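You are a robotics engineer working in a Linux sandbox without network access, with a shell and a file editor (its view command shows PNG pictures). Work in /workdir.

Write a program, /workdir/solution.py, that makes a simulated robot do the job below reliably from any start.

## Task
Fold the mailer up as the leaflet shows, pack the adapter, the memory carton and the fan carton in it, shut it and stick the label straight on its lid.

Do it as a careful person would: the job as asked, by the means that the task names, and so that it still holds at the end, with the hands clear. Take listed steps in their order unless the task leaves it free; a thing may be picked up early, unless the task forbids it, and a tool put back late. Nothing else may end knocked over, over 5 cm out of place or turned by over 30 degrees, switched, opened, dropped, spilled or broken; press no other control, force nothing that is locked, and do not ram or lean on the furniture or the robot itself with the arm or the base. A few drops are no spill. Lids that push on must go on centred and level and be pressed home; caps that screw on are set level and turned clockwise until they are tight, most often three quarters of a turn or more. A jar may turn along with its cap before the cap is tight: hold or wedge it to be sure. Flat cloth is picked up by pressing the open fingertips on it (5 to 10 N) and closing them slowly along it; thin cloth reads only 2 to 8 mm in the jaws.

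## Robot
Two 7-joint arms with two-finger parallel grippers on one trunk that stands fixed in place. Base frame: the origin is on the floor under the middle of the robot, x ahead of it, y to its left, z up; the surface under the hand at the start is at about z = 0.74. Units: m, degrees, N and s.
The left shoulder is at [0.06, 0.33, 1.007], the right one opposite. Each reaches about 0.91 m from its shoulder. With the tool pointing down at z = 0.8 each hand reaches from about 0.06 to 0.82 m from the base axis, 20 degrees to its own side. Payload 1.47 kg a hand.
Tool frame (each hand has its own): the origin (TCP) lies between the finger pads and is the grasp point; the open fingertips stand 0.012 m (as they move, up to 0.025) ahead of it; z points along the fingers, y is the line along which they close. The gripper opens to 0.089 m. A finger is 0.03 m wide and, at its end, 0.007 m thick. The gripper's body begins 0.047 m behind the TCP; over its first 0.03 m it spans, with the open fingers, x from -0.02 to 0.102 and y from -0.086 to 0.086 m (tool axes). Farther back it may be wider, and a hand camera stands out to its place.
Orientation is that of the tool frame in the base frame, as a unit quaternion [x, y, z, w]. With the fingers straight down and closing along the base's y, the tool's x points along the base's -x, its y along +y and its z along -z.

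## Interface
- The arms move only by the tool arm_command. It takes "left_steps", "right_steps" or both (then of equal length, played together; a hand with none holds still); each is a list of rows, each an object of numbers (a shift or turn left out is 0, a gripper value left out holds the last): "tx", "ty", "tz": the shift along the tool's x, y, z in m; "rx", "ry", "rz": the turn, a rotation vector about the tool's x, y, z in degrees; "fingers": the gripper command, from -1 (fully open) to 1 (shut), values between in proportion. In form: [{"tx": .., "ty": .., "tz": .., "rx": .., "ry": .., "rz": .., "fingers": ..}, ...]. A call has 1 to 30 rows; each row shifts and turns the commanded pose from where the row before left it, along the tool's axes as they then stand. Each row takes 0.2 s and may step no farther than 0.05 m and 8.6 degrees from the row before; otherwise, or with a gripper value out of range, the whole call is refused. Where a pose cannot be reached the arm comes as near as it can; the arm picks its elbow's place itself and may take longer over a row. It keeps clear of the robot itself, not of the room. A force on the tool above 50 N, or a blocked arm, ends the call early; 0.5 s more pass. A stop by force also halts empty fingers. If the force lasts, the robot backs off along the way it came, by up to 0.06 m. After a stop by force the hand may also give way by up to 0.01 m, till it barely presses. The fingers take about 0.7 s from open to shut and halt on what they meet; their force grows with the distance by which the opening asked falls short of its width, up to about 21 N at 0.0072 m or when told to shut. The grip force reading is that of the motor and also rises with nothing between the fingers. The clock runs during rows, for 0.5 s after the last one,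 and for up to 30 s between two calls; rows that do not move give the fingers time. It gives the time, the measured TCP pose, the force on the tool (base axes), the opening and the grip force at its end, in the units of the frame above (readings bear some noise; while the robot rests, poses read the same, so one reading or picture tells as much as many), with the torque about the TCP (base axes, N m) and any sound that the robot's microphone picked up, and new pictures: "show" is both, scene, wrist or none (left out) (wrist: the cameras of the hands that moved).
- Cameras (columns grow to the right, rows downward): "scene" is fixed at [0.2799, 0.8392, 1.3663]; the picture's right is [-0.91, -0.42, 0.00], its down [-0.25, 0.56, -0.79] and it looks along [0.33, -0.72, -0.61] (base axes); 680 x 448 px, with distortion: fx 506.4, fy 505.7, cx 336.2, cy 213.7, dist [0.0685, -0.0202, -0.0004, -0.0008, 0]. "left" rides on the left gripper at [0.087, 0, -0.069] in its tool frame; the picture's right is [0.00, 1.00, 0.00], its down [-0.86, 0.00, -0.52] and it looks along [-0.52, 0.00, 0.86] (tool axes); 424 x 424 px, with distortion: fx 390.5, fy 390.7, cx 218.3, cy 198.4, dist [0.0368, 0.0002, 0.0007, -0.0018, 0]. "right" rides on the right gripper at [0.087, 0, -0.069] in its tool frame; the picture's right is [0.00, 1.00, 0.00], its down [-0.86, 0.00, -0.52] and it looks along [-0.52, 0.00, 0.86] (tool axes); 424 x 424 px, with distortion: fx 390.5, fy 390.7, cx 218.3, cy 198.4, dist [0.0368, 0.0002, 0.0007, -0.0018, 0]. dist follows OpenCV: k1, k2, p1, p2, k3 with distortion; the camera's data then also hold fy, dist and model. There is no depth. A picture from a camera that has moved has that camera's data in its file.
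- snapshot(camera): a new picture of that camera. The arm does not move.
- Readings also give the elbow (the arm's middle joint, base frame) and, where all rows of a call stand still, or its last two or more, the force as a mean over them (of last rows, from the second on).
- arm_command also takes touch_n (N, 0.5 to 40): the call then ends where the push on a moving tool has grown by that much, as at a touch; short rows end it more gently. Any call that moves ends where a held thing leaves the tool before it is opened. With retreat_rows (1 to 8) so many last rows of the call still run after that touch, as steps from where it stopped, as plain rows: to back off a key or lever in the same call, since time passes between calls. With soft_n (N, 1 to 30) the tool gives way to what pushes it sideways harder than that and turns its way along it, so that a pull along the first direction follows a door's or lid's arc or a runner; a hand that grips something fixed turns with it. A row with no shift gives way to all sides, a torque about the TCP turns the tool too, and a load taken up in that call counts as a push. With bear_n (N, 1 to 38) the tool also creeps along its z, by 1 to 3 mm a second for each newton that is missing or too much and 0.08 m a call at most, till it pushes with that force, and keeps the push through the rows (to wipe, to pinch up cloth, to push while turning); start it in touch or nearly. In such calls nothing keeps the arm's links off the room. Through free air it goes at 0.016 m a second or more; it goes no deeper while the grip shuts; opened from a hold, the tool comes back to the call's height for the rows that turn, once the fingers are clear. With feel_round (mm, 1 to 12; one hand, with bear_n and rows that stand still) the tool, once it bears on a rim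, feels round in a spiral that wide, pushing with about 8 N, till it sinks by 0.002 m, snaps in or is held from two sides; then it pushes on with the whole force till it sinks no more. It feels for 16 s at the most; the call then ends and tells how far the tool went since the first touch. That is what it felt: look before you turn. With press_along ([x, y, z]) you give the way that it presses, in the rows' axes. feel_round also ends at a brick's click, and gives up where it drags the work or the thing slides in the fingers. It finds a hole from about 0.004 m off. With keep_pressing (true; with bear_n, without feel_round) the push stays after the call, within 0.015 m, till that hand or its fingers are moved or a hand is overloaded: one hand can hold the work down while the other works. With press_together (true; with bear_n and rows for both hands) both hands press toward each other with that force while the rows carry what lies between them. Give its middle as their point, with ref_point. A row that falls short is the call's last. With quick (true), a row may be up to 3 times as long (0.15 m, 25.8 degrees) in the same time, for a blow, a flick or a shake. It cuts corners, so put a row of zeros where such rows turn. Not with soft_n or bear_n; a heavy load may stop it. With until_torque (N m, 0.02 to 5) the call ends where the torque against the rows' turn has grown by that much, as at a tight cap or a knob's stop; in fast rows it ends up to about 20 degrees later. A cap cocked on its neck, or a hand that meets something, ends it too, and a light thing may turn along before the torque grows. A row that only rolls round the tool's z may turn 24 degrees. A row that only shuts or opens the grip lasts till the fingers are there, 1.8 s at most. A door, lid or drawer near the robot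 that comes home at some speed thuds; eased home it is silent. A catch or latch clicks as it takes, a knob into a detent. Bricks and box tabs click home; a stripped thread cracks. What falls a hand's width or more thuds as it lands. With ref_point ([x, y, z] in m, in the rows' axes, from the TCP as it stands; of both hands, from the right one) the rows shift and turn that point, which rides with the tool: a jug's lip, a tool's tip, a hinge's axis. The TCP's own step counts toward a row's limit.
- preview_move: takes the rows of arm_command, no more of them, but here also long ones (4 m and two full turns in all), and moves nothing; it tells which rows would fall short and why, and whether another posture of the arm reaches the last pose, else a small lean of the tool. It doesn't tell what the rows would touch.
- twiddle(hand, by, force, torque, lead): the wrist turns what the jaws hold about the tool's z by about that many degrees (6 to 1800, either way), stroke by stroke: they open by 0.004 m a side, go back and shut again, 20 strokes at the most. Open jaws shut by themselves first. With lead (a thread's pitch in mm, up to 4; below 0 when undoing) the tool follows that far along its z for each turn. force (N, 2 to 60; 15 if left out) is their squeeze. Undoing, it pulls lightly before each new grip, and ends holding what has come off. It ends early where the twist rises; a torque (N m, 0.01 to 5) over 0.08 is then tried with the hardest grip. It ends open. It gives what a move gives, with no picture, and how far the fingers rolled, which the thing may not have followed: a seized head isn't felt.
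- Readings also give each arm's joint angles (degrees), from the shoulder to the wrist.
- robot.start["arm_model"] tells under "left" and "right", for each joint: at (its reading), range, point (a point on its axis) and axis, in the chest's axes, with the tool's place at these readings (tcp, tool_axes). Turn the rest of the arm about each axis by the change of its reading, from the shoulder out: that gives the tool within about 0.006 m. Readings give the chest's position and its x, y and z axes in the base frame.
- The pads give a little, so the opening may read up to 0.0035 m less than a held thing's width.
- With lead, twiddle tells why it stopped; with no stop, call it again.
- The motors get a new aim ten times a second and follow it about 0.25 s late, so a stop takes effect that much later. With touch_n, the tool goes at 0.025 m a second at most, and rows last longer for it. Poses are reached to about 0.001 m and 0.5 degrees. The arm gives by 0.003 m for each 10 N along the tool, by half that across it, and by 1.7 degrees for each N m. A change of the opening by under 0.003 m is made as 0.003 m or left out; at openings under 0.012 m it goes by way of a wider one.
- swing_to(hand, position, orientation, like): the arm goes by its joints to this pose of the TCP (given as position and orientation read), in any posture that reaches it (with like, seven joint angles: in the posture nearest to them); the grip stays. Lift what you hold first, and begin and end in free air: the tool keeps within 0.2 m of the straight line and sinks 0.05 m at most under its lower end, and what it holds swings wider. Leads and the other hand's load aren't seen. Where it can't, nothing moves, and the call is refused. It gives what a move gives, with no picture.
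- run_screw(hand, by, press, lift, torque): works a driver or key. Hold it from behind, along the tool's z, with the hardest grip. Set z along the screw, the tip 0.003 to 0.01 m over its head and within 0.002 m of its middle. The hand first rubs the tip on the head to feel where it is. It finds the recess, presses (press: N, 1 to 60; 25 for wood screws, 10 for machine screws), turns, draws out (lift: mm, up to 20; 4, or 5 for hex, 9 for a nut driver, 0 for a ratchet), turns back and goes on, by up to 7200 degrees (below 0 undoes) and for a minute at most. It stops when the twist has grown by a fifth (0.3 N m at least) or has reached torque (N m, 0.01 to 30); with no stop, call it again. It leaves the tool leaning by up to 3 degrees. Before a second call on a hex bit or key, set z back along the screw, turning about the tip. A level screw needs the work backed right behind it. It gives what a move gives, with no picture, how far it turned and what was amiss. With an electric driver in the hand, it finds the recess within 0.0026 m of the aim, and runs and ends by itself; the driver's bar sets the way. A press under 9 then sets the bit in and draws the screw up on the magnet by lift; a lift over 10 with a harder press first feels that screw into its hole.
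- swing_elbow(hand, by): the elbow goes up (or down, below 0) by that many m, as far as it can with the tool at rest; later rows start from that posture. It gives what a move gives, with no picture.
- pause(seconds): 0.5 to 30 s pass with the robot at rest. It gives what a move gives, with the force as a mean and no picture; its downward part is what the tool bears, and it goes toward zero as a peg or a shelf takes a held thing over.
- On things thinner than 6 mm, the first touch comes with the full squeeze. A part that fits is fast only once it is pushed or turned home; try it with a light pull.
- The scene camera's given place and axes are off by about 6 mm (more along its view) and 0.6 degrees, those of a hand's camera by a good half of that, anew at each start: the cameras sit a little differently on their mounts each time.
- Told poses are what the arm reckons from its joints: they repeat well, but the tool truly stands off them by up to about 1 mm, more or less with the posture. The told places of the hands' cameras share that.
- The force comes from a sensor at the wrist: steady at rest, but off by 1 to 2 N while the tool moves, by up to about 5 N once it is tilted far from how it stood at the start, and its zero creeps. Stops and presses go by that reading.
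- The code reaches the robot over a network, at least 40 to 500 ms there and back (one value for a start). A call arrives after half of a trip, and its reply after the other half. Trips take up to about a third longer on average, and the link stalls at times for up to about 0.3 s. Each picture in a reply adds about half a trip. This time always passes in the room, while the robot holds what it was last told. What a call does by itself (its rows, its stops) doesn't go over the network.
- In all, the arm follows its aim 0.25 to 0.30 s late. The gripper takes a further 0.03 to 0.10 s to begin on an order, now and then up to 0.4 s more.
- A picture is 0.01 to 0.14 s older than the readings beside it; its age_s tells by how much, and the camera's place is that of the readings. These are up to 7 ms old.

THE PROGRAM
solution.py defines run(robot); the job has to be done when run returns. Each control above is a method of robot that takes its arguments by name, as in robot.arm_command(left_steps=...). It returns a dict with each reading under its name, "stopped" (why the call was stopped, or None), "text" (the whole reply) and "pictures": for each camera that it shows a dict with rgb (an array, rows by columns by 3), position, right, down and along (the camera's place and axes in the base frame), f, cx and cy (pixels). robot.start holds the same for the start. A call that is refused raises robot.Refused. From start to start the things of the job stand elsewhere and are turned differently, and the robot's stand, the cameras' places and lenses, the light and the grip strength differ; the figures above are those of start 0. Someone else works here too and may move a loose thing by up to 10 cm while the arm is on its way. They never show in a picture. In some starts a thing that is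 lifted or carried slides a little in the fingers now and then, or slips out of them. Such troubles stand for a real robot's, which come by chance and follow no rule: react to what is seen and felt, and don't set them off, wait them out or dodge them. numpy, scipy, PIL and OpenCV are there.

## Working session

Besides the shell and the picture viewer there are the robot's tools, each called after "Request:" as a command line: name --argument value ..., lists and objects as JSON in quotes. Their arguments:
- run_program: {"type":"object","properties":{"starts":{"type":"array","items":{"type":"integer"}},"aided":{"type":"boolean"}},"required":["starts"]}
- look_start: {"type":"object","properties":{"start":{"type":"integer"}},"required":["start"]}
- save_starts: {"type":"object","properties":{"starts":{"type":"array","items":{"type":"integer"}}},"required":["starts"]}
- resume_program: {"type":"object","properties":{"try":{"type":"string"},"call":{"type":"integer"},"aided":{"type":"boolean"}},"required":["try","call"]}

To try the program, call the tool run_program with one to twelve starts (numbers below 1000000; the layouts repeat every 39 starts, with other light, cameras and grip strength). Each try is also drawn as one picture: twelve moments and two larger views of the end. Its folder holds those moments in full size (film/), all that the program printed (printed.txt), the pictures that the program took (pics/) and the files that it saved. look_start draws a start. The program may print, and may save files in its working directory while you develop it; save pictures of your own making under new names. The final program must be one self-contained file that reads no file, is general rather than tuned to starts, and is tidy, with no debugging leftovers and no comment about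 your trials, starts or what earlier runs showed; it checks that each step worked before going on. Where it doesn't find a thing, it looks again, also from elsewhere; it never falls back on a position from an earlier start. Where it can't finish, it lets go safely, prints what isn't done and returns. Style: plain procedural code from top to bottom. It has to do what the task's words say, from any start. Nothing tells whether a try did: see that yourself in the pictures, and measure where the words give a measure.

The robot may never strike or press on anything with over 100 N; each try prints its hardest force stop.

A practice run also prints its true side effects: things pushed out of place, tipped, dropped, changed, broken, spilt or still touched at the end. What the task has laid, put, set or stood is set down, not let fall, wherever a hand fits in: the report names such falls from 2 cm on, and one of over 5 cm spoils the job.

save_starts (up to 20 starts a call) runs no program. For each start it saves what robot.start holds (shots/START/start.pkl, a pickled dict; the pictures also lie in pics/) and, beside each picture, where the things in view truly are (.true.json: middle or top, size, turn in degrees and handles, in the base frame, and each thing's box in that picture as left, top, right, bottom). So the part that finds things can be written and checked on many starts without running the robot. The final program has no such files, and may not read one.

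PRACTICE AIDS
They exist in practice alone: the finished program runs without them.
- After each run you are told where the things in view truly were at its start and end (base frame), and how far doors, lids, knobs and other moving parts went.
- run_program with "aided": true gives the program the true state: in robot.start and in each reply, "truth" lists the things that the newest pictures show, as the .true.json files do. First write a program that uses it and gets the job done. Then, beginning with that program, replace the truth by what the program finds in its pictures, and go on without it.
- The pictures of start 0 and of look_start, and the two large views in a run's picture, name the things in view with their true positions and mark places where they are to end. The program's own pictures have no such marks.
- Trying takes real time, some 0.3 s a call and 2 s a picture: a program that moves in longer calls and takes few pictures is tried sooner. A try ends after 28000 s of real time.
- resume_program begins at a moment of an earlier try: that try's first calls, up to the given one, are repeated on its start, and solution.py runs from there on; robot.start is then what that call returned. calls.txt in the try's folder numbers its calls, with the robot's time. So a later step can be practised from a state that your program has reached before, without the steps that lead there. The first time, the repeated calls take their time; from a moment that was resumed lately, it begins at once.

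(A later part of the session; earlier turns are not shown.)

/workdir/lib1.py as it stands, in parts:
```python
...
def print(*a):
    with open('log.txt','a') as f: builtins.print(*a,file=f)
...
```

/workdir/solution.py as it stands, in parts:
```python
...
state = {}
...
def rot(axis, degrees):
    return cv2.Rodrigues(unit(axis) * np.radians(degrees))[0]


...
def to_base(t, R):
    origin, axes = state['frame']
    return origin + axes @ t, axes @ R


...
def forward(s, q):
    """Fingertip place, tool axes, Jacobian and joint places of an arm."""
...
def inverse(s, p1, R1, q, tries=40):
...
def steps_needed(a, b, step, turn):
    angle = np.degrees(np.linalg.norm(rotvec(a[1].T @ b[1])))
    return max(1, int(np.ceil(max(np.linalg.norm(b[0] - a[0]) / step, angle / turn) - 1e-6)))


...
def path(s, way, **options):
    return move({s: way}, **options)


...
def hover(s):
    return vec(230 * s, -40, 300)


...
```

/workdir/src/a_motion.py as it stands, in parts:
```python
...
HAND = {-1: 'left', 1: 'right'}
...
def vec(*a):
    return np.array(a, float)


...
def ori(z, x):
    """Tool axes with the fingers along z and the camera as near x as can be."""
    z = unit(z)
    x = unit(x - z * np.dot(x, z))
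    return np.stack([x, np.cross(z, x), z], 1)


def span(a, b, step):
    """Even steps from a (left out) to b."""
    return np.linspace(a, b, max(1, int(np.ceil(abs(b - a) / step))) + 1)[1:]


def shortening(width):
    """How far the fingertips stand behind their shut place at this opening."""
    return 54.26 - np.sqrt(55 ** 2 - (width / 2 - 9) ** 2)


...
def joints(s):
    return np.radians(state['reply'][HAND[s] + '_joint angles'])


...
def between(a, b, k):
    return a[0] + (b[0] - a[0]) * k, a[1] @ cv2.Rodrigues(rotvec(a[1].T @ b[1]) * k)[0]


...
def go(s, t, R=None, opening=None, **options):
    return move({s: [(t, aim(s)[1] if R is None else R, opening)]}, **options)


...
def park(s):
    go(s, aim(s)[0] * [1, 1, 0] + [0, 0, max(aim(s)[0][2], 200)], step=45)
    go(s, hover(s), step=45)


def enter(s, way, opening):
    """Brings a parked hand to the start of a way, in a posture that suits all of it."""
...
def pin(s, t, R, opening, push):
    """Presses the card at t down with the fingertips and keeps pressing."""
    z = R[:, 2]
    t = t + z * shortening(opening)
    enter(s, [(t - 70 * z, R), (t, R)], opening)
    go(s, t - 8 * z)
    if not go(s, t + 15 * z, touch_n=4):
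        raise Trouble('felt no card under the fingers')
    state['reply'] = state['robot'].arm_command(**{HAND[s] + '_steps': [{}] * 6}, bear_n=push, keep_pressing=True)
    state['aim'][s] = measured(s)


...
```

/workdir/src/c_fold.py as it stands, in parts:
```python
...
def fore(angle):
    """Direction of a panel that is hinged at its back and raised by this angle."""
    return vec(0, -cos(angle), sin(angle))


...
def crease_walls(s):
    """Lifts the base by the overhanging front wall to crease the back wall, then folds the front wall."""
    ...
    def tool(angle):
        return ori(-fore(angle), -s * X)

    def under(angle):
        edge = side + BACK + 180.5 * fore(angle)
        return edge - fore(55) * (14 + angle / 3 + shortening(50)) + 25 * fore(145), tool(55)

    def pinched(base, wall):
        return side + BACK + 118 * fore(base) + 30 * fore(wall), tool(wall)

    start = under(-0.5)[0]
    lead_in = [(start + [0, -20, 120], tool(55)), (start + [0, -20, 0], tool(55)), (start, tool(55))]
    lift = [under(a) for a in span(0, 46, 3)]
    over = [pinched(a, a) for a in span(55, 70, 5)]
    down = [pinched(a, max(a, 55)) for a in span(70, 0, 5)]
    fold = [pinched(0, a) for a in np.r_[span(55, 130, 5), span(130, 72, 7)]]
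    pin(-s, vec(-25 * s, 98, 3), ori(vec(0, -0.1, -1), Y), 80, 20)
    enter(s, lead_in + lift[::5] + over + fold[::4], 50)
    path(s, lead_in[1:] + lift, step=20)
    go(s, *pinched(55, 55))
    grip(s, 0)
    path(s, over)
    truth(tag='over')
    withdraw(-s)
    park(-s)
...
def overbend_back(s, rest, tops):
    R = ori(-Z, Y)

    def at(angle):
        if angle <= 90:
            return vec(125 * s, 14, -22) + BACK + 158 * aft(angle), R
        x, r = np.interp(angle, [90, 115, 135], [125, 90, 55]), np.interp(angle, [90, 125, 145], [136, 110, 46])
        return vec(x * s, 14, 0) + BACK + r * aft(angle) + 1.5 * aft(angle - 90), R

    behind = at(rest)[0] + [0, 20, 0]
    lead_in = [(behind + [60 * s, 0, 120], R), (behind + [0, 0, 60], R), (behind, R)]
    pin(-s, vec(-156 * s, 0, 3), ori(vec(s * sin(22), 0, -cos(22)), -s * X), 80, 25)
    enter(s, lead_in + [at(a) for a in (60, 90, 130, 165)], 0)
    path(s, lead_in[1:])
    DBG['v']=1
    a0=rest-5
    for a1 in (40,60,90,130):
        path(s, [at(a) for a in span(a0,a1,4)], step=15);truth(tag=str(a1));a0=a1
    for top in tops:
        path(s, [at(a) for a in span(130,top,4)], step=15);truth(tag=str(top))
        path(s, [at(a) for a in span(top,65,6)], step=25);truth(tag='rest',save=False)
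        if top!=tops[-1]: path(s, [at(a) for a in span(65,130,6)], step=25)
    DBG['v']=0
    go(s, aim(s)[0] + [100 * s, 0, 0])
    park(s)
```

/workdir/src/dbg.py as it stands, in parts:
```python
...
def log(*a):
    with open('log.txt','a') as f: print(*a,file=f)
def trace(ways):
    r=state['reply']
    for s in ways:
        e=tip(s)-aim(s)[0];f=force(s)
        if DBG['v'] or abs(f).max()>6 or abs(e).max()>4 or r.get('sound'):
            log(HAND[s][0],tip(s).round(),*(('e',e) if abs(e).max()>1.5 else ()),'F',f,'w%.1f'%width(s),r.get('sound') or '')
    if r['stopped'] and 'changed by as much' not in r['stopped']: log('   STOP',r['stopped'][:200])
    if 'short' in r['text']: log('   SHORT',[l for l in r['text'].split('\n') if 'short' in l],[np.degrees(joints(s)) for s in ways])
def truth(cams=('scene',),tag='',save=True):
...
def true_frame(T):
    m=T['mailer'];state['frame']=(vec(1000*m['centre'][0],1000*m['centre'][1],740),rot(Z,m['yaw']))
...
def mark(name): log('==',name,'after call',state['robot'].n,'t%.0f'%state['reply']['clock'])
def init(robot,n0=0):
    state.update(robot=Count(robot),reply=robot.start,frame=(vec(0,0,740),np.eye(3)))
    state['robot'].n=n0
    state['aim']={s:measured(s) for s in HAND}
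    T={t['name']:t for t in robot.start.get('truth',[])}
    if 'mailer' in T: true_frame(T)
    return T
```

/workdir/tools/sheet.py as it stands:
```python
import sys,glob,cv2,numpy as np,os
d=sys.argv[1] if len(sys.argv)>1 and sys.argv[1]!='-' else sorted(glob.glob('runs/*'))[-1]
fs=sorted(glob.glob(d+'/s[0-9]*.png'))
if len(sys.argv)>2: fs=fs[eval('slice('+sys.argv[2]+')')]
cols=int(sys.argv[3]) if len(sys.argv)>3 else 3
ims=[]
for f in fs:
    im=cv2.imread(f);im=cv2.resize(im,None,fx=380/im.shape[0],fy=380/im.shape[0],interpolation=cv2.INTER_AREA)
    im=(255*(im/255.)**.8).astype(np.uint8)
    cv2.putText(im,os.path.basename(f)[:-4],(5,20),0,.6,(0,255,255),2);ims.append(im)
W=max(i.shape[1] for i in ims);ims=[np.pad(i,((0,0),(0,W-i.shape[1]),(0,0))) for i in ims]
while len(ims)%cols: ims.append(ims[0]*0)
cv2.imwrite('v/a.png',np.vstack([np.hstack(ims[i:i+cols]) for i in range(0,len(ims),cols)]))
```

Request:
resume_program --try "021_start6" --call 26 --aided true

```text
start 6: the program ran to its end; ended at 59 s after 6 calls; force stops 0; side effects: post box left inner is still touched; picture: runs/022_start6/film.png
truly, at the start (base frame, m): mailer middle [0.421, 0.153, 0.741], turned -80.0 degrees; adapter middle [0.408, 0.443, 0.758], turned 98.0 degrees; mailer inside top [0.425, 0.154, 0.743], turned -80.0 degrees; memory carton middle [0.483, 0.454, 0.754], turned 98.0 degrees; fan carton middle [0.564, 0.465, 0.755], turned 98.0 degrees; label middle [0.695, -0.173, 0.815], turned -103.0 degrees; mailer right outer wall middle [0.442, 0.03, 0.741], turned to -0.0 degrees (shut 90.0, open 0.0); mailer right wall top middle [0.448, -0.005, 0.741], turned to 0.0 degrees (shut 90.0, open 0.0); mailer right inner wall middle [0.453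, -0.038, 0.741], turned to 0.0 degrees (shut 90.0, open 0.0); mailer right back ear middle [0.528, 0.054, 0.741], turned to 0.0 degrees (shut 90.0, open 0.0); mailer right front ear middle [0.352, 0.023, 0.741], turned to -0.0 degrees (shut 90.0, open 0.0); mailer back wall middle [0.51, 0.168, 0.741], turned to -0.0 degrees (shut 90.0, open 0.0); mailer right lid wing middle [0.616, 0.08, 0.741], turned to 0.0 degrees (shut 90.0, open 0.0); mailer front wall middle [0.332, 0.138, 0.741], turned to -0.0 degrees (shut 90.0, open 0.0); mailer lid middle [0.597, 0.183, 0.741], turned to -0.0 degrees (shut 90.0, open 0.0); grey work tray middle [0.489, 0.454, 0.744], turned 98.0 degrees
truly, at the end (base frame, m): mailer middle [0.423, 0.15, 0.742], turned -80.0 degrees; adapter middle [0.408, 0.443, 0.758], turned 98.0 degrees; mailer inside top [0.427, 0.151, 0.743], turned -80.0 degrees; memory carton middle [0.483, 0.454, 0.754], turned 98.0 degrees; fan carton middle [0.564, 0.465, 0.755], turned 98.0 degrees; label middle [0.695, -0.173, 0.815], turned -103.0 degrees; mailer left wall top middle [0.396, 0.308, 0.741], turned to -0.2 degrees (shut 90.0, open 0.0); mailer left inner wall middle [0.39, 0.341, 0.741], turned to 0.3 degrees (shut 90.0, open 0.0); mailer left outer wall middle [0.402, 0.273, 0.742], turned to -0.0 degrees (shut 90.0, open 0.0); mailer left front ear middle [0.332, 0.252, 0.769], turned to 0.0 degrees (shut 90.0, open 0.0); mailer left back ear middle [0.489, 0.28, 0.753], turned to 0.0 degrees (shut 90.0, open 0.0); grey work tray middle [0.489, 0.454, 0.744], turned 98.0 degrees; mailer front wall middle [0.352, 0.138, 0.77], turned to 64.8 degrees (shut 90.0, open 0.0); mailer left lid wing middle [0.573, 0.284, 0.789], turned to 0.2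 degrees (shut 90.0, open 0.0); mailer back wall middle [0.51, 0.166, 0.754], turned to 23.0 degrees (shut 90.0, open 0.0); mailer lid middle [0.591, 0.18, 0.788], turned to -0.2 degrees (shut 90.0, open 0.0)
truly, parts that move: mailer right outer wall turns from 90 (shut) to 0 (open) degrees: -0 at the start, -0 to 0.2 on the way, 0.2 at the end; mailer right wall top turns from 90 (shut) to 0 (open) degrees: 0 at the start, 0 to 0 on the way, -0 at the end; mailer right inner wall turns from 90 (shut) to 0 (open) degrees: 0 at the start, 0 to 0 on the way, -0 at the end; mailer right back ear turns from 90 (shut) to 0 (open) degrees: 0 at the start, 0 to 0 on the way, 0 at the end; mailer right front ear turns from 90 (shut) to 0 (open) degrees: -0 at the start, -0 to -0 on the way, 0 at the end; mailer back wall turns from 90 (shut) to 0 (open) degrees: -0 at the start, -0 to 65.2 on the way, 23 at the end; mailer right lid wing turns from 90 (shut) to 0 (open) degrees: 0 at the start, 0 to 0.1 on the way, 0.1 at the end; mailer front wall turns from 90 (shut) to 0 (open) degrees: -0 at the start, -0 to 122.5 on the way, 64.8 at the end
```

```bash
cd /workdir; ./lg; python3 tools/sheet.py - 0,9,1 3
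```

```text
 # 1 creased [0 0 2] -80.0 0 t51
enter -1 cost 0.4 [-27.2 -35.2 -0.4 134 20.7 88.2 70.5]
TROUBLE out of reach
```

View /workdir/v/a.png

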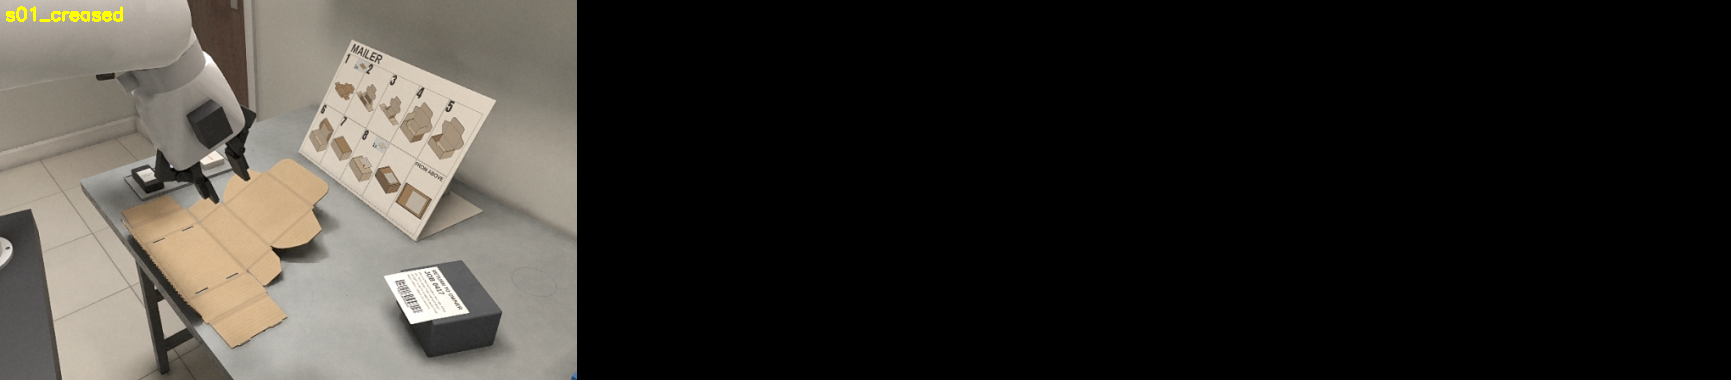

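```bash
cd /workdir; python3 - <<'E'
s=open('src/c_fold.py').read()
s=s.replace("return ori(-fore(angle), -s * X)","return ori(-fore(angle) - 0.3 * s * X, -s * X)")
s=s.replace("return edge - fore(55) * (14 + angle / 3 + shortening(50)) + 25 * fore(145), tool(55)","return edge - fore(55) * (12 + angle / 3 + shortening(50)) + 25 * fore(145), tool(55)")
s=s.replace("span(55, 70, 5)","span(55, 95, 5)").replace("span(70, 0, 5)","span(95, 0, 5)").replace("vec(-25 * s, 98, 3), ori(vec(0, -0.1, -1), Y)","vec(-25 * s, 100, 3), ori(vec(0, -0.25, -1), Y)")
s=s.replace("span(130, 72, 7)","span(130, 69, 7)")
s=s.replace("(behind + [60 * s, 0, 120], R), (behind + [0, 0, 60], R)","(behind + [70 * s, -20, 20], R), (behind + [60 * s, 0, 0], R)").replace("for a1 in (40,60,90,130)","for a1 in (60,90,130)")
open('src/c_fold.py','w').write(s)
E
cat > r1.py <<'E'
def run(robot):
    init(robot);s=1
    try:
        for h in HAND: park(h)
        crease_walls(s);mark('creased')
        T=truth(tag='creased');true_frame(T)
        overbend_back(-s,43,(150,158,166))
        truth(tag='end')
    except Trouble as e: log('TROUBLE',e)
E
./mk r1.py
```

```text
(no output)
```

Request:
run_program --starts '[6]' --aided true

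```text
start 6: the program ran to its end; ended at 29 s after 15 calls; force stops 0; side effects: post box front is still touched; post box back is still touched; picture: runs/023_start6/film.png
truly, at the start (base frame, m): mailer middle [0.421, 0.153, 0.741], turned -80.0 degrees; adapter middle [0.408, 0.443, 0.758], turned 98.0 degrees; mailer inside top [0.425, 0.154, 0.743], turned -80.0 degrees; memory carton middle [0.483, 0.454, 0.754], turned 98.0 degrees; fan carton middle [0.564, 0.465, 0.755], turned 98.0 degrees; label middle [0.695, -0.173, 0.815], turned -103.0 degrees; mailer right outer wall middle [0.442, 0.03, 0.741], turned to -0.0 degrees (shut 90.0, open 0.0); mailer right wall top middle [0.448, -0.005, 0.741], turned to 0.0 degrees (shut 90.0, open 0.0); mailer right inner wall middle [0.453, -0.038, 0.741], turned to 0.0 degrees (shut 90.0, open 0.0); mailer right back ear middle [0.528, 0.054, 0.741], turned to 0.0 degrees (shut 90.0, open 0.0); mailer right front ear middle [0.352, 0.023, 0.741], turned to -0.0 degrees (shut 90.0, open 0.0); mailer back wall middle [0.51, 0.168, 0.741], turned to -0.0 degrees (shut 90.0, open 0.0); mailer right lid wing middle [0.616, 0.08, 0.741], turned to 0.0 degrees (shut 90.0, open 0.0); mailer front wall middle [0.332, 0.138, 0.741], turned to -0.0 degrees (shut 90.0, open 0.0); mailer lid middle [0.597, 0.183, 0.741], turned to -0.0 degrees (shut 90.0, open 0.0); grey work tray middle [0.489, 0.454, 0.744], turned 98.0 degrees
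truly, at the end (base frame, m): mailer middle [0.473, 0.161, 0.809], turned -80.0 degrees; adapter middle [0.408, 0.443, 0.758], turned 98.0 degrees; mailer inside top [0.475, 0.162, 0.805], turned -80.0 degrees; memory carton middle [0.483, 0.454, 0.754], turned 98.0 degrees; fan carton middle [0.564, 0.465, 0.755], turned 98.0 degrees; label middle [0.695, -0.173, 0.815], turned -103.0 degrees; mailer back wall middle [0.511, 0.168, 0.746], turned to 74.3 degrees (shut 90.0, open 0.0); mailer front wall middle [0.461, 0.159, 0.898], turned to 1.1 degrees (shut 90.0, open 0.0); mailer right front ear middle [0.482, 0.045, 0.897], turned to 0.0 degrees (shut 90.0, open 0.0); mailer lid middle [0.598, 0.184, 0.741], turned to 8.0 degrees (shut 90.0, open 0.0); mailer left back ear middle [0.489, 0.282, 0.746], turned to 0.1 degrees (shut 90.0, open 0.0); mailer left lid wing middle [0.581, 0.287, 0.742], turned to 0.4 degrees (shut 90.0, open 0.0); mailer left outer wall middle [0.451, 0.284, 0.809], turned to 0.0 degrees (shut 90.0, open 0.0); mailer right outer wall middle [0.495, 0.038, 0.809], turned to 0.0 degrees (shut 90.0, open 0.0); mailer right back ear middle [0.53, 0.053, 0.746], turned to 0.0 degrees (shut 90.0, open 0.0); mailer right wall top middle [0.501, 0.004, 0.809], turned to -0.0 degrees (shut 90.0, open 0.0)
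truly, parts that move: mailer right outer wall turns from 90 (shut) to 0 (open) degrees: -0 at the start, -0 to -0 on the way, 0 at the end; mailer right wall top turns from 90 (shut) to 0 (open) degrees: 0 at the start, 0 to 0 on the way, -0 at the end; mailer right inner wall turns from 90 (shut) to 0 (open) degrees: 0 at the start, 0 to 0 on the way, 0 at the end; mailer right back ear turns from 90 (shut) to 0 (open) degrees: 0 at the start, 0 to 0 on the way, 0 at the end; mailer right front ear turns from 90 (shut) to 0 (open) degrees: -0 at the start, -0 to -0 on the way, 0 at the end; mailer back wall turns from 90 (shut) to 0 (open) degrees: -0 at the start, -0 to 74.3 on the way, 74.3 at the end; mailer right lid wing turns from 90 (shut) to 0 (open) degrees: 0 at the start, 0 to 0.1 on the way, 0.1 at the end; mailer front wall turns from 90 (shut) to 0 (open) degrees: -0 at the start, -0 to 5.4 on the way, 1.1 at the end
```

```bash
cd /workdir; ./lg; python3 tools/sheet.py - 0,9,1 3
```

```text
enter -1 cost 1.0 [3.1 -24.8 -9.4 122.9 -2.7 95.6 5.1]
enter 1 cost 2.9 [73.6 -44.8 -35.6 147.8 -43 37.1 -40 ]
 SHORT ['right hand out of reach, approached as far as the arm can: row 6 (row 6: the arm would meet the other arm; short by 0.006 m and 2.0 degrees)'] [array([26.3, 19.2, 19.6, 108.1, 6.1, 39.2, -61.3])]
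TROUBLE an arm fell short of its aimTraceback (most recent call last):
  File "/workdir/tools/sheet.py", line 11, in <module>
    W=max(i.shape[1] for i in ims);ims=[np.pad(i,((0,0),(0,W-i.shape[1]),(0,0))) for i in ims]
ValueError: max() iterable argument is empty
```

```bash
cd /workdir; cat > tools/arms.py <<'E'
import numpy as np
def chain(G,s,q):
    p,R,J,P=G['forward'](s,q)
    pts={'el':P[3],'fore':P[5],'w7':P[6],'flange':p-R[:,2]*174,'body':p-R[:,2]*85,'tip':p}
    ax5=J[3:,4]/300*s
    segs={'upper':(P[0],P[3]),'fore':(P[3],P[5]-ax5*200),'fore2':(P[5]-ax5*200,P[5]),'l6':(P[5],P[6]-R[:,2]*97),'w':(P[6]-R[:,2]*97,P[6]),'hand':(P[6],p-R[:,2]*85),'fing':(p-R[:,2]*85,p),'cam':(p-R[:,2]*110,p-R[:,2]*110+R[:,0]*90)}
    return {k:np.linspace(a,b,12) for k,(a,b) in segs.items()}
def dists(G,qL,qR,n=4):
    A=chain(G,-1,qL);B=chain(G,1,qR)
    return sorted((round(float(np.linalg.norm(a[:,None]-b[None],axis=2).min())),ka,kb) for ka,a in A.items() for kb,b in B.items())[:n]
E
cat > /tmp/t.py <<'E'
exec(open('solution.py').read())
import sys;sys.path.insert(0,'tools');from arms import *
state['frame']=(vec(421,153,740),rot(Z,-80))
q=np.radians([3.1,-24.8,-9.4,122.9,-2.7,95.6,5.1]);R=ori(vec(0,-.25,-1),Y)
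for k in np.linspace(0,1,10): q=inverse(-1,*to_base(hover(-1)*(1-k)+k*vec(-25,98,-6),R),q)
print(np.degrees(q),dists(globals(),q,np.radians([26.3,19.2,19.6,108.1,6.1,39.2,-61.3])))
print(dists(globals(),np.radians([2.1,25.4,14.4,121.7,-7.3,38.4,31.6]),np.radians([-11.0,64.0,93.1,113.4,-89,84.6,-175.5])))
E
python3 /tmp/t.py
```

```text
[ 13.4  29.    0.8 113.3   6.9  50.8  19.2] [(73, 'fore2', 'cam'), (79, 'l6', 'cam'), (116, 'hand', 'fing'), (119, 'cam', 'fing')]
[(135, 'hand', 'fing'), (137, 'cam', 'fing'), (141, 'w', 'fing'), (144, 'fing', 'fing')]
```

```bash
cd /workdir; python3 - <<'E'
s=open('src/c_fold.py').read()
s=s.replace("vec(-25 * s, 100, 3), ori(vec(0, -0.25, -1), Y), 80, 20","vec(-20 * s, 90, 8), ori(vec(0.5 * s, -0.27, -1), Y), 0, 25")
open('src/c_fold.py','w').write(s)
s=open('src/a_motion.py').read()
s=s.replace("""    go(s, t - 8 * z)
    if not go(s, t + 15 * z, touch_n=4):""","""    go(s, t + 8 * Z)
    if not go(s, t - 15 * Z, touch_n=4):""").replace("bear_n=push, keep_pressing=True)","bear_n=push, keep_pressing=True,\n                                                press_along=(-Z @ R).tolist())").replace("""keep_pressing=True,
                                                press_along=(-Z @ R).tolist())
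""","""keep_pressing=True,
                                                press_along=(-Z @ R).tolist())
    trace([s])
""")
open('src/a_motion.py','w').write(s)
E
./mk r1.py
```

```text
(no output)
```

Request:
run_program --starts '[6]' --aided true

```text
start 6: the program ran to its end; ended at 41 s after 21 calls; force stops 0; side effects: post box front is still touched; picture: runs/024_start6/film.png
truly, at the start (base frame, m): mailer middle [0.421, 0.153, 0.741], turned -80.0 degrees; adapter middle [0.408, 0.443, 0.758], turned 98.0 degrees; mailer inside top [0.425, 0.154, 0.743], turned -80.0 degrees; memory carton middle [0.483, 0.454, 0.754], turned 98.0 degrees; fan carton middle [0.564, 0.465, 0.755], turned 98.0 degrees; label middle [0.695, -0.173, 0.815], turned -103.0 degrees; mailer right outer wall middle [0.442, 0.03, 0.741], turned to -0.0 degrees (shut 90.0, open 0.0); mailer right wall top middle [0.448, -0.005, 0.741], turned to 0.0 degrees (shut 90.0, open 0.0); mailer right inner wall middle [0.453, -0.038, 0.741], turned to 0.0 degrees (shut 90.0, open 0.0); mailer right back ear middle [0.528, 0.054, 0.741], turned to 0.0 degrees (shut 90.0, open 0.0); mailer right front ear middle [0.352, 0.023, 0.741], turned to -0.0 degrees (shut 90.0, open 0.0); mailer back wall middle [0.51, 0.168, 0.741], turned to -0.0 degrees (shut 90.0, open 0.0); mailer right lid wing middle [0.616, 0.08, 0.741], turned to 0.0 degrees (shut 90.0, open 0.0); mailer front wall middle [0.332, 0.138, 0.741], turned to -0.0 degrees (shut 90.0, open 0.0); mailer lid middle [0.597, 0.183, 0.741], turned to -0.0 degrees (shut 90.0, open 0.0); grey work tray middle [0.489, 0.454, 0.744], turned 98.0 degrees
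truly, at the end (base frame, m): mailer middle [0.421, 0.149, 0.742], turned -80.0 degrees; adapter middle [0.408, 0.443, 0.758], turned 98.0 degrees; mailer inside top [0.425, 0.15, 0.743], turned -80.0 degrees; memory carton middle [0.483, 0.454, 0.754], turned 98.0 degrees; fan carton middle [0.564, 0.465, 0.755], turned 98.0 degrees; label middle [0.695, -0.173, 0.815], turned -103.0 degrees; mailer front wall middle [0.375, 0.141, 0.77], turned to 114.1 degrees (shut 90.0, open 0.0); mailer right front ear middle [0.395, 0.027, 0.769], turned to 0.0 degrees (shut 90.0, open 0.0); mailer right outer wall middle [0.442, 0.026, 0.742], turned to 0.2 degrees (shut 90.0, open 0.0); mailer right wall top middle [0.448, -0.008, 0.742], turned to -0.0 degrees (shut 90.0, open 0.0); mailer back wall middle [0.503, 0.163, 0.762], turned to 40.6 degrees (shut 90.0, open 0.0); mailer right back ear middle [0.521, 0.049, 0.761], turned to 0.3 degrees (shut 90.0, open 0.0); mailer right inner wall middle [0.454, -0.042, 0.742], turned to -0.0 degrees (shut 90.0, open 0.0); mailer left outer wall middle [0.399, 0.272, 0.742], turned to 0.1 degrees (shut 90.0, open 0.0); mailer lid middle [0.569, 0.175, 0.82], turned to -0.3 degrees (shut 90.0, open 0.0); mailer right lid wing middle [0.588, 0.071, 0.82], turned to 0.3 degrees (shut 90.0, open 0.0)
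truly, parts that move: mailer right outer wall turns from 90 (shut) to 0 (open) degrees: -0 at the start, -0.1 to 0.3 on the way, 0.2 at the end; mailer right wall top turns from 90 (shut) to 0 (open) degrees: 0 at the start, 0 to 0 on the way, -0 at the end; mailer right inner wall turns from 90 (shut) to 0 (open) degrees: 0 at the start, 0 to 0 on the way, -0 at the end; mailer right back ear turns from 90 (shut) to 0 (open) degrees: 0 at the start, 0 to 0.3 on the way, 0.3 at the end; mailer right front ear turns from 90 (shut) to 0 (open) degrees: -0 at the start, -0 to -0 on the way, 0 at the end; mailer back wall turns from 90 (shut) to 0 (open) degrees: -0 at the start, -0 to 91.1 on the way, 40.6 at the end; mailer right lid wing turns from 90 (shut) to 0 (open) degrees: 0 at the start, 0 to 0.3 on the way, 0.3 at the end; mailer front wall turns from 90 (shut) to 0 (open) degrees: -0 at the start, -0 to 114.1 on the way, 114.1 at the end
```

```bash
cd /workdir; ./lg; python3 tools/sheet.py - 0,9,1 3
```

```text
enter -1 cost 0.8 [-9 -22.1 -15.8 123.6 16.1 97.6 -16.6]
l [-19 92 6] e [0.3 1.1 -1.8] F [-3.1 -6.5 24.1] w0.0 
enter 1 cost 2.9 [73.6 -44.8 -35.6 147.8 -43 37.1 -40 ]
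 # 1 over BW=91 FW=5 [2 64 60] -79.0 91 t29
l [-50 106 55] e [0.1 -1.9 -11.9] F [0.2 -0.1 0.1] w0.0 
l [-50 107 188] e [0.4 -0.6 -11.8] F [0 -0.5 -0.1] w0.0 
l [-228 -40 291] e [1.7 0.4 -8.6] F [0.1 -0.3 0.1] w0.0 
r [46 -48 32] e [1 0.7 2.5] F [0 0 7.9] w2.9 
r [47 -47 31] F [-2.5 2.4 6.3] w2.9 
 SHORT ['right hand out of reach, approached as far as the arm can: row 2 (row 2: joint 6 at its end (1 is at the shoulder); short by 0.005 m and 5.0 degrees)'] [array([47.7, 83 , -44.7, 27.1, -110.9, -95.1, 110.7])]
TROUBLE an arm fell short of its aim
```

```bash
cd /workdir; cat > r1.py <<'E'
def run(robot):
    import pickle
    init(robot);rng=np.random.default_rng(1);D=[]
    for h in HAND: park(h)
    go(-1,vec(-420,-40,300))
    s=1
    r=robot.preview_move(right_steps=[dict(tx=.05,tz=.1),dict(rx=20.)]);log({k:v for k,v in r.items() if k!='pictures'})
    for ep in range(10):
        way=[]
        yaw=rng.uniform(-60,100)
        for i in range(5):
            z=vec(rng.uniform(-.7,.2),rng.uniform(-.4,.8),-1);way.append((vec(rng.uniform(0,250),rng.uniform(-110,100),rng.uniform(50,200)),ori(z,rot(Z,yaw+rng.uniform(-30,30))@Y)))
        try:
            enter(s,way,0);E=[(state['aim'][s],joints(s))];D.append(E)
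            for a,b in zip(way,way[1:]):
                for k in (.5,1):
                    path(s,[between(a,b,k)]);E.append((state['aim'][s],joints(s)))
        except Trouble as e: log(e)
        try: park(s)
        except Trouble as e: log(e)
    pickle.dump(D,open('ik.pkl','wb'))
E
./mk r1.py
```

```text
(no output)
```

Request:
run_program --starts '[6]' --aided true

```text
start 6: the program ran to its end; ended at 201 s after 126 calls; force stops 0; side effects: none; picture: runs/025_start6/film.png
truly, at the start (base frame, m): mailer middle [0.421, 0.153, 0.741], turned -80.0 degrees; adapter middle [0.408, 0.443, 0.758], turned 98.0 degrees; mailer inside top [0.425, 0.154, 0.743], turned -80.0 degrees; memory carton middle [0.483, 0.454, 0.754], turned 98.0 degrees; fan carton middle [0.564, 0.465, 0.755], turned 98.0 degrees; label middle [0.695, -0.173, 0.815], turned -103.0 degrees; mailer right outer wall middle [0.442, 0.03, 0.741], turned to -0.0 degrees (shut 90.0, open 0.0); mailer right wall top middle [0.448, -0.005, 0.741], turned to 0.0 degrees (shut 90.0, open 0.0); mailer right inner wall middle [0.453, -0.038, 0.741], turned to 0.0 degrees (shut 90.0, open 0.0); mailer right back ear middle [0.528, 0.054, 0.741], turned to 0.0 degrees (shut 90.0, open 0.0); mailer right front ear middle [0.352, 0.023, 0.741], turned to -0.0 degrees (shut 90.0, open 0.0); mailer back wall middle [0.51, 0.168, 0.741], turned to -0.0 degrees (shut 90.0, open 0.0); mailer right lid wing middle [0.616, 0.08, 0.741], turned to 0.0 degrees (shut 90.0, open 0.0); mailer front wall middle [0.332, 0.138, 0.741], turned to -0.0 degrees (shut 90.0, open 0.0); mailer lid middle [0.597, 0.183, 0.741], turned to -0.0 degrees (shut 90.0, open 0.0); grey work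 tray middle [0.489, 0.454, 0.744], turned 98.0 degrees
truly, at the end (base frame, m): mailer middle [0.421, 0.153, 0.741], turned -80.0 degrees; adapter middle [0.408, 0.443, 0.758], turned 98.0 degrees; mailer inside top [0.425, 0.154, 0.743], turned -80.0 degrees; memory carton middle [0.483, 0.454, 0.754], turned 98.0 degrees; fan carton middle [0.564, 0.465, 0.755], turned 98.0 degrees; label middle [0.695, -0.173, 0.815], turned -103.0 degrees; mailer right inner wall middle [0.453, -0.038, 0.741], turned to 0.0 degrees (shut 90.0, open 0.0); mailer right wall top middle [0.448, -0.005, 0.741], turned to 0.0 degrees (shut 90.0, open 0.0); mailer right outer wall middle [0.442, 0.03, 0.741], turned to -0.0 degrees (shut 90.0, open 0.0); mailer right front ear middle [0.352, 0.023, 0.741], turned to -0.0 degrees (shut 90.0, open 0.0); mailer right back ear middle [0.528, 0.054, 0.741], turned to 0.0 degrees (shut 90.0, open 0.0); grey work tray middle [0.489, 0.454, 0.744], turned 98.0 degrees; mailer left inner wall middle [0.388, 0.344, 0.741], turned to 0.0 degrees (shut 90.0, open 0.0); mailer front wall middle [0.332, 0.138, 0.741], turned to -0.0 degrees (shut 90.0, open 0.0); mailer right lid wing middle [0.616, 0.08, 0.741], turned to 0.0 degrees (shut 90.0, open 0.0); mailer left wall top middle [0.393, 0.31, 0.741], turned to 0.0 degrees (shut 90.0, open 0.0)
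truly, parts that move: mailer right outer wall turns from 90 (shut) to 0 (open) degrees: -0 at the start, -0 to -0 on the way, -0 at the end; mailer right wall top turns from 90 (shut) to 0 (open) degrees: 0 at the start, 0 to 0 on the way, 0 at the end; mailer right inner wall turns from 90 (shut) to 0 (open) degrees: 0 at the start, 0 to 0 on the way, 0 at the end; mailer right back ear turns from 90 (shut) to 0 (open) degrees: 0 at the start, 0 to 0 on the way, 0 at the end; mailer right front ear turns from 90 (shut) to 0 (open) degrees: -0 at the start, -0 to -0 on the way, -0 at the end; mailer back wall turns from 90 (shut) to 0 (open) degrees: -0 at the start, -0 to -0 on the way, -0 at the end; mailer right lid wing turns from 90 (shut) to 0 (open) degrees: 0 at the start, 0 to 0 on the way, 0 at the end; mailer front wall turns from 90 (shut) to 0 (open) degrees: -0 at the start, -0 to -0 on the way, -0 at the end
```

```bash
cd /workdir; d=$(ls -d runs/*|tail -1); head -1 $d/log.txt | cut -c1-900; cp $d/ik.pkl tools/ik.pkl; cat > /tmp/t.py <<'E'
exec(open('solution.py').read())
import pickle
D=pickle.load(open('tools/ik.pkl','rb'))
np.set_printoptions(precision=0,suppress=True)
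for E in D[:4]:
    print()
    for (a,qa),(b,qb) in zip(E,E[1:]):
        q=qa
        for k in span(0,1,1/steps_needed(a,b,20,4)): q=inverse(1,*between(a,b,k),q)
        print(np.degrees(qb),np.degrees(qb-q), round(forward(1,qb)[3][3][2]), round(forward(1,q)[3][3][2]))
E
python3 /tmp/t.py | tr -s ' '; grep -c SHORT $d/log.txt
```

```text
{'stopped': None, 'text': 'every row is in reach', 'every row is in reach': '', 'truth': [{'name': 'mailer', 'centre': [0.421, 0.153, 0.741], 'size': [0.186, 0.118, 0.003], 'yaw': -80.0, 'tilt': 0, 'foot_top_z': [0.74, 0.743]}, {'name': 'adapter', 'centre': [0.408, 0.443, 0.758], 'size': [0.088, 0.044, 0.024], 'yaw': 98.0, 'tilt': 0, 'foot_top_z': [0.746, 0.77]}, {'name': 'mailer inside', 'top': [0.425, 0.154, 0.743], 'size': [0.142, 0.091], 'yaw': -80.0}, {'name': 'memory carton', 'centre': [0.483, 0.454, 0.754], 'size': [0.078, 0.04, 0.017], 'yaw': 98.0, 'tilt': 0, 'foot_top_z': [0.746, 0.763]}, {'name': 'fan carton', 'centre': [0.564, 0.465, 0.755], 'size': [0.054, 0.054, 0.018], 'yaw': 98.0, 'tilt': 0, 'foot_top_z': [0.746, 0.764]}, {'name': 'label', 'centre': [0.695, -0.173, 0.815], 'size': [0.102, 0.092, 0.0], 'yaw': -103.0, 'tilt': 0, 'foot_top_z': [0.814, 0.816]}, {'name': 'maile

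[ 39. 14. 2. 113. 7. 50. 0.] [-1. 0. 1. -0. -0. 0. 0.] 1278 1278
[ 46. 21. 2. 110. 9. 27. 22.] [-0. 0. 0. 0. -1. 0. 1.] 1262 1262
[ 49. 13. 0. 118. 4. 38. 30.] [-0. -0. 0. 0. -0. -0. 1.] 1281 1280
[ 50. 7. -0. 124. 1. 50. 35.] [-0. -0. 0. 0. -0. -0. -0.] 1291 1291
[ 49. -0. 1. 132. -5. 32. 16.] [-0. -0. 0. 0. -0. -0. -0.] 1300 1300
[ 51. -3. -2. 137. 10. 12. -22.] [-0. -0. 0. 0. -0. -0. 0.] 1302 1302
[ 48. -5. 4. 133. -10. 29. 13.] [-0. -0. 0. 0. -0. -0. 1.] 1303 1303
[ 49. -2. 8. 125. -11. 47. 31.] [-0. -0. 0. -0. -0. 0. 0.] 1302 1302

[ 41. 21. -7. 111. 15. 41. 64.] [ 3. 0. -3. -0. 1. 0. -1.] 1262 1263
[32. 32. -5. 84. 23. 78. 66.] [-0. 0. 0. 0. -0. -0. -0.] 1226 1226
[41. 26. -6. 99. 9. 58. 60.] [-0. -0. 0. 0. 0. -0. 0.] 1249 1249
[ 51. 22. -8. 114. -10. 36. 64.] [-0. 0. 0. 0. -0. -0. 0.] 1259 1260
[ 58. 22. -14. 118. -11. 24. 91.] [-0. 0. 0. -0. 0. 0. -0.] 1259 1259
[ 75. 26. -28. 119. -16. 14. 125.] [ 0. 0. -0. 0. 0. -0. 0.] 1249 1250
[ 90. 17. -48. 135. -30. 9. 137.] [-0. 0. -0. 0. 1. -0. -0.] 1278 1278
[121. -0. -85. 145. -69. 18. 164.] [ 4. -0. -3. -0. 0. 1. -0.] 1300 1300

[ 74. 17. -27. 112. -3. 48. -17.] [ 2. 0. -2. 0. 1. -0. -1.] 1273 1273
[ 54. 46. -22. 65. 13. 86. -26.] [-0. -0. 1. 1. -1. -0. 0.] 1173 1172
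[ 52. 16. -22. 110. 21. 50. -42.] [-1. -0. 1. 0. -0. 0. 0.] 1276 1275
[ 44. -1. -22. 132. 55. 33. -82.] [-1. -0. 1. 0. 0. 0. -0.] 1301 1300
[ 51. 11. -12. 128. 67. 16. -92.] [-1. -0. 1. 0. -1. -0. 0.] 1284 1284
[ 59. 28. -7. 117. 80. 3. -102.] [ 3. 0. -3. -0. 2. 1. -1.] 1243 1243
[ 64. 24. -20. 119. 60. 22. -66.] [-1. -0. 1. 0. -0. -0. -0.] 1255 1254
[ 60. 23. -23. 116. 57. 40. -48.] [-1. -0. 1. 0. -0. -0. 0.] 1257 1256

[ 8. 10. 32. 122. 8. 35. 78.] [ 0. -0. -0. 0. 1. -0. -0.] 1287 1287
[ 5. 2. 26. 123. 4. 47. 87.] [ 0. 0. -1. -0. 0. 0. -1.] 1298 1298
[ 4. 2. 25. 128. 10. 49. 90.] [ 0. -0. -0. 0. 0. -0. -0.] 1298 1298
[ 3. 4. 24. 133. 16. 50. 91.] [ 0. -0. -0. 0. 0. -0. -0.] 1296 1296
[ 9. -9. 27. 150. 33. 27. 72.] [ 0. -0. -0. 0. -0. 0. -0.] 1304 1304
[ 34. -9. 21. 154. 91. 2. 15.] [-1. -0. 1. 0. -0. 0. 0.] 1304 1304
[ 2. -2. 38. 140. 15. 20. 81.] [-8. -0. 8. -0. 2. 0. -1.] 1301 1301
[ 6. 17. 34. 110. -11. 47. 102.] [ 1. -0. -1. -0. 1. 0. -1.] 1275 1275
0
```

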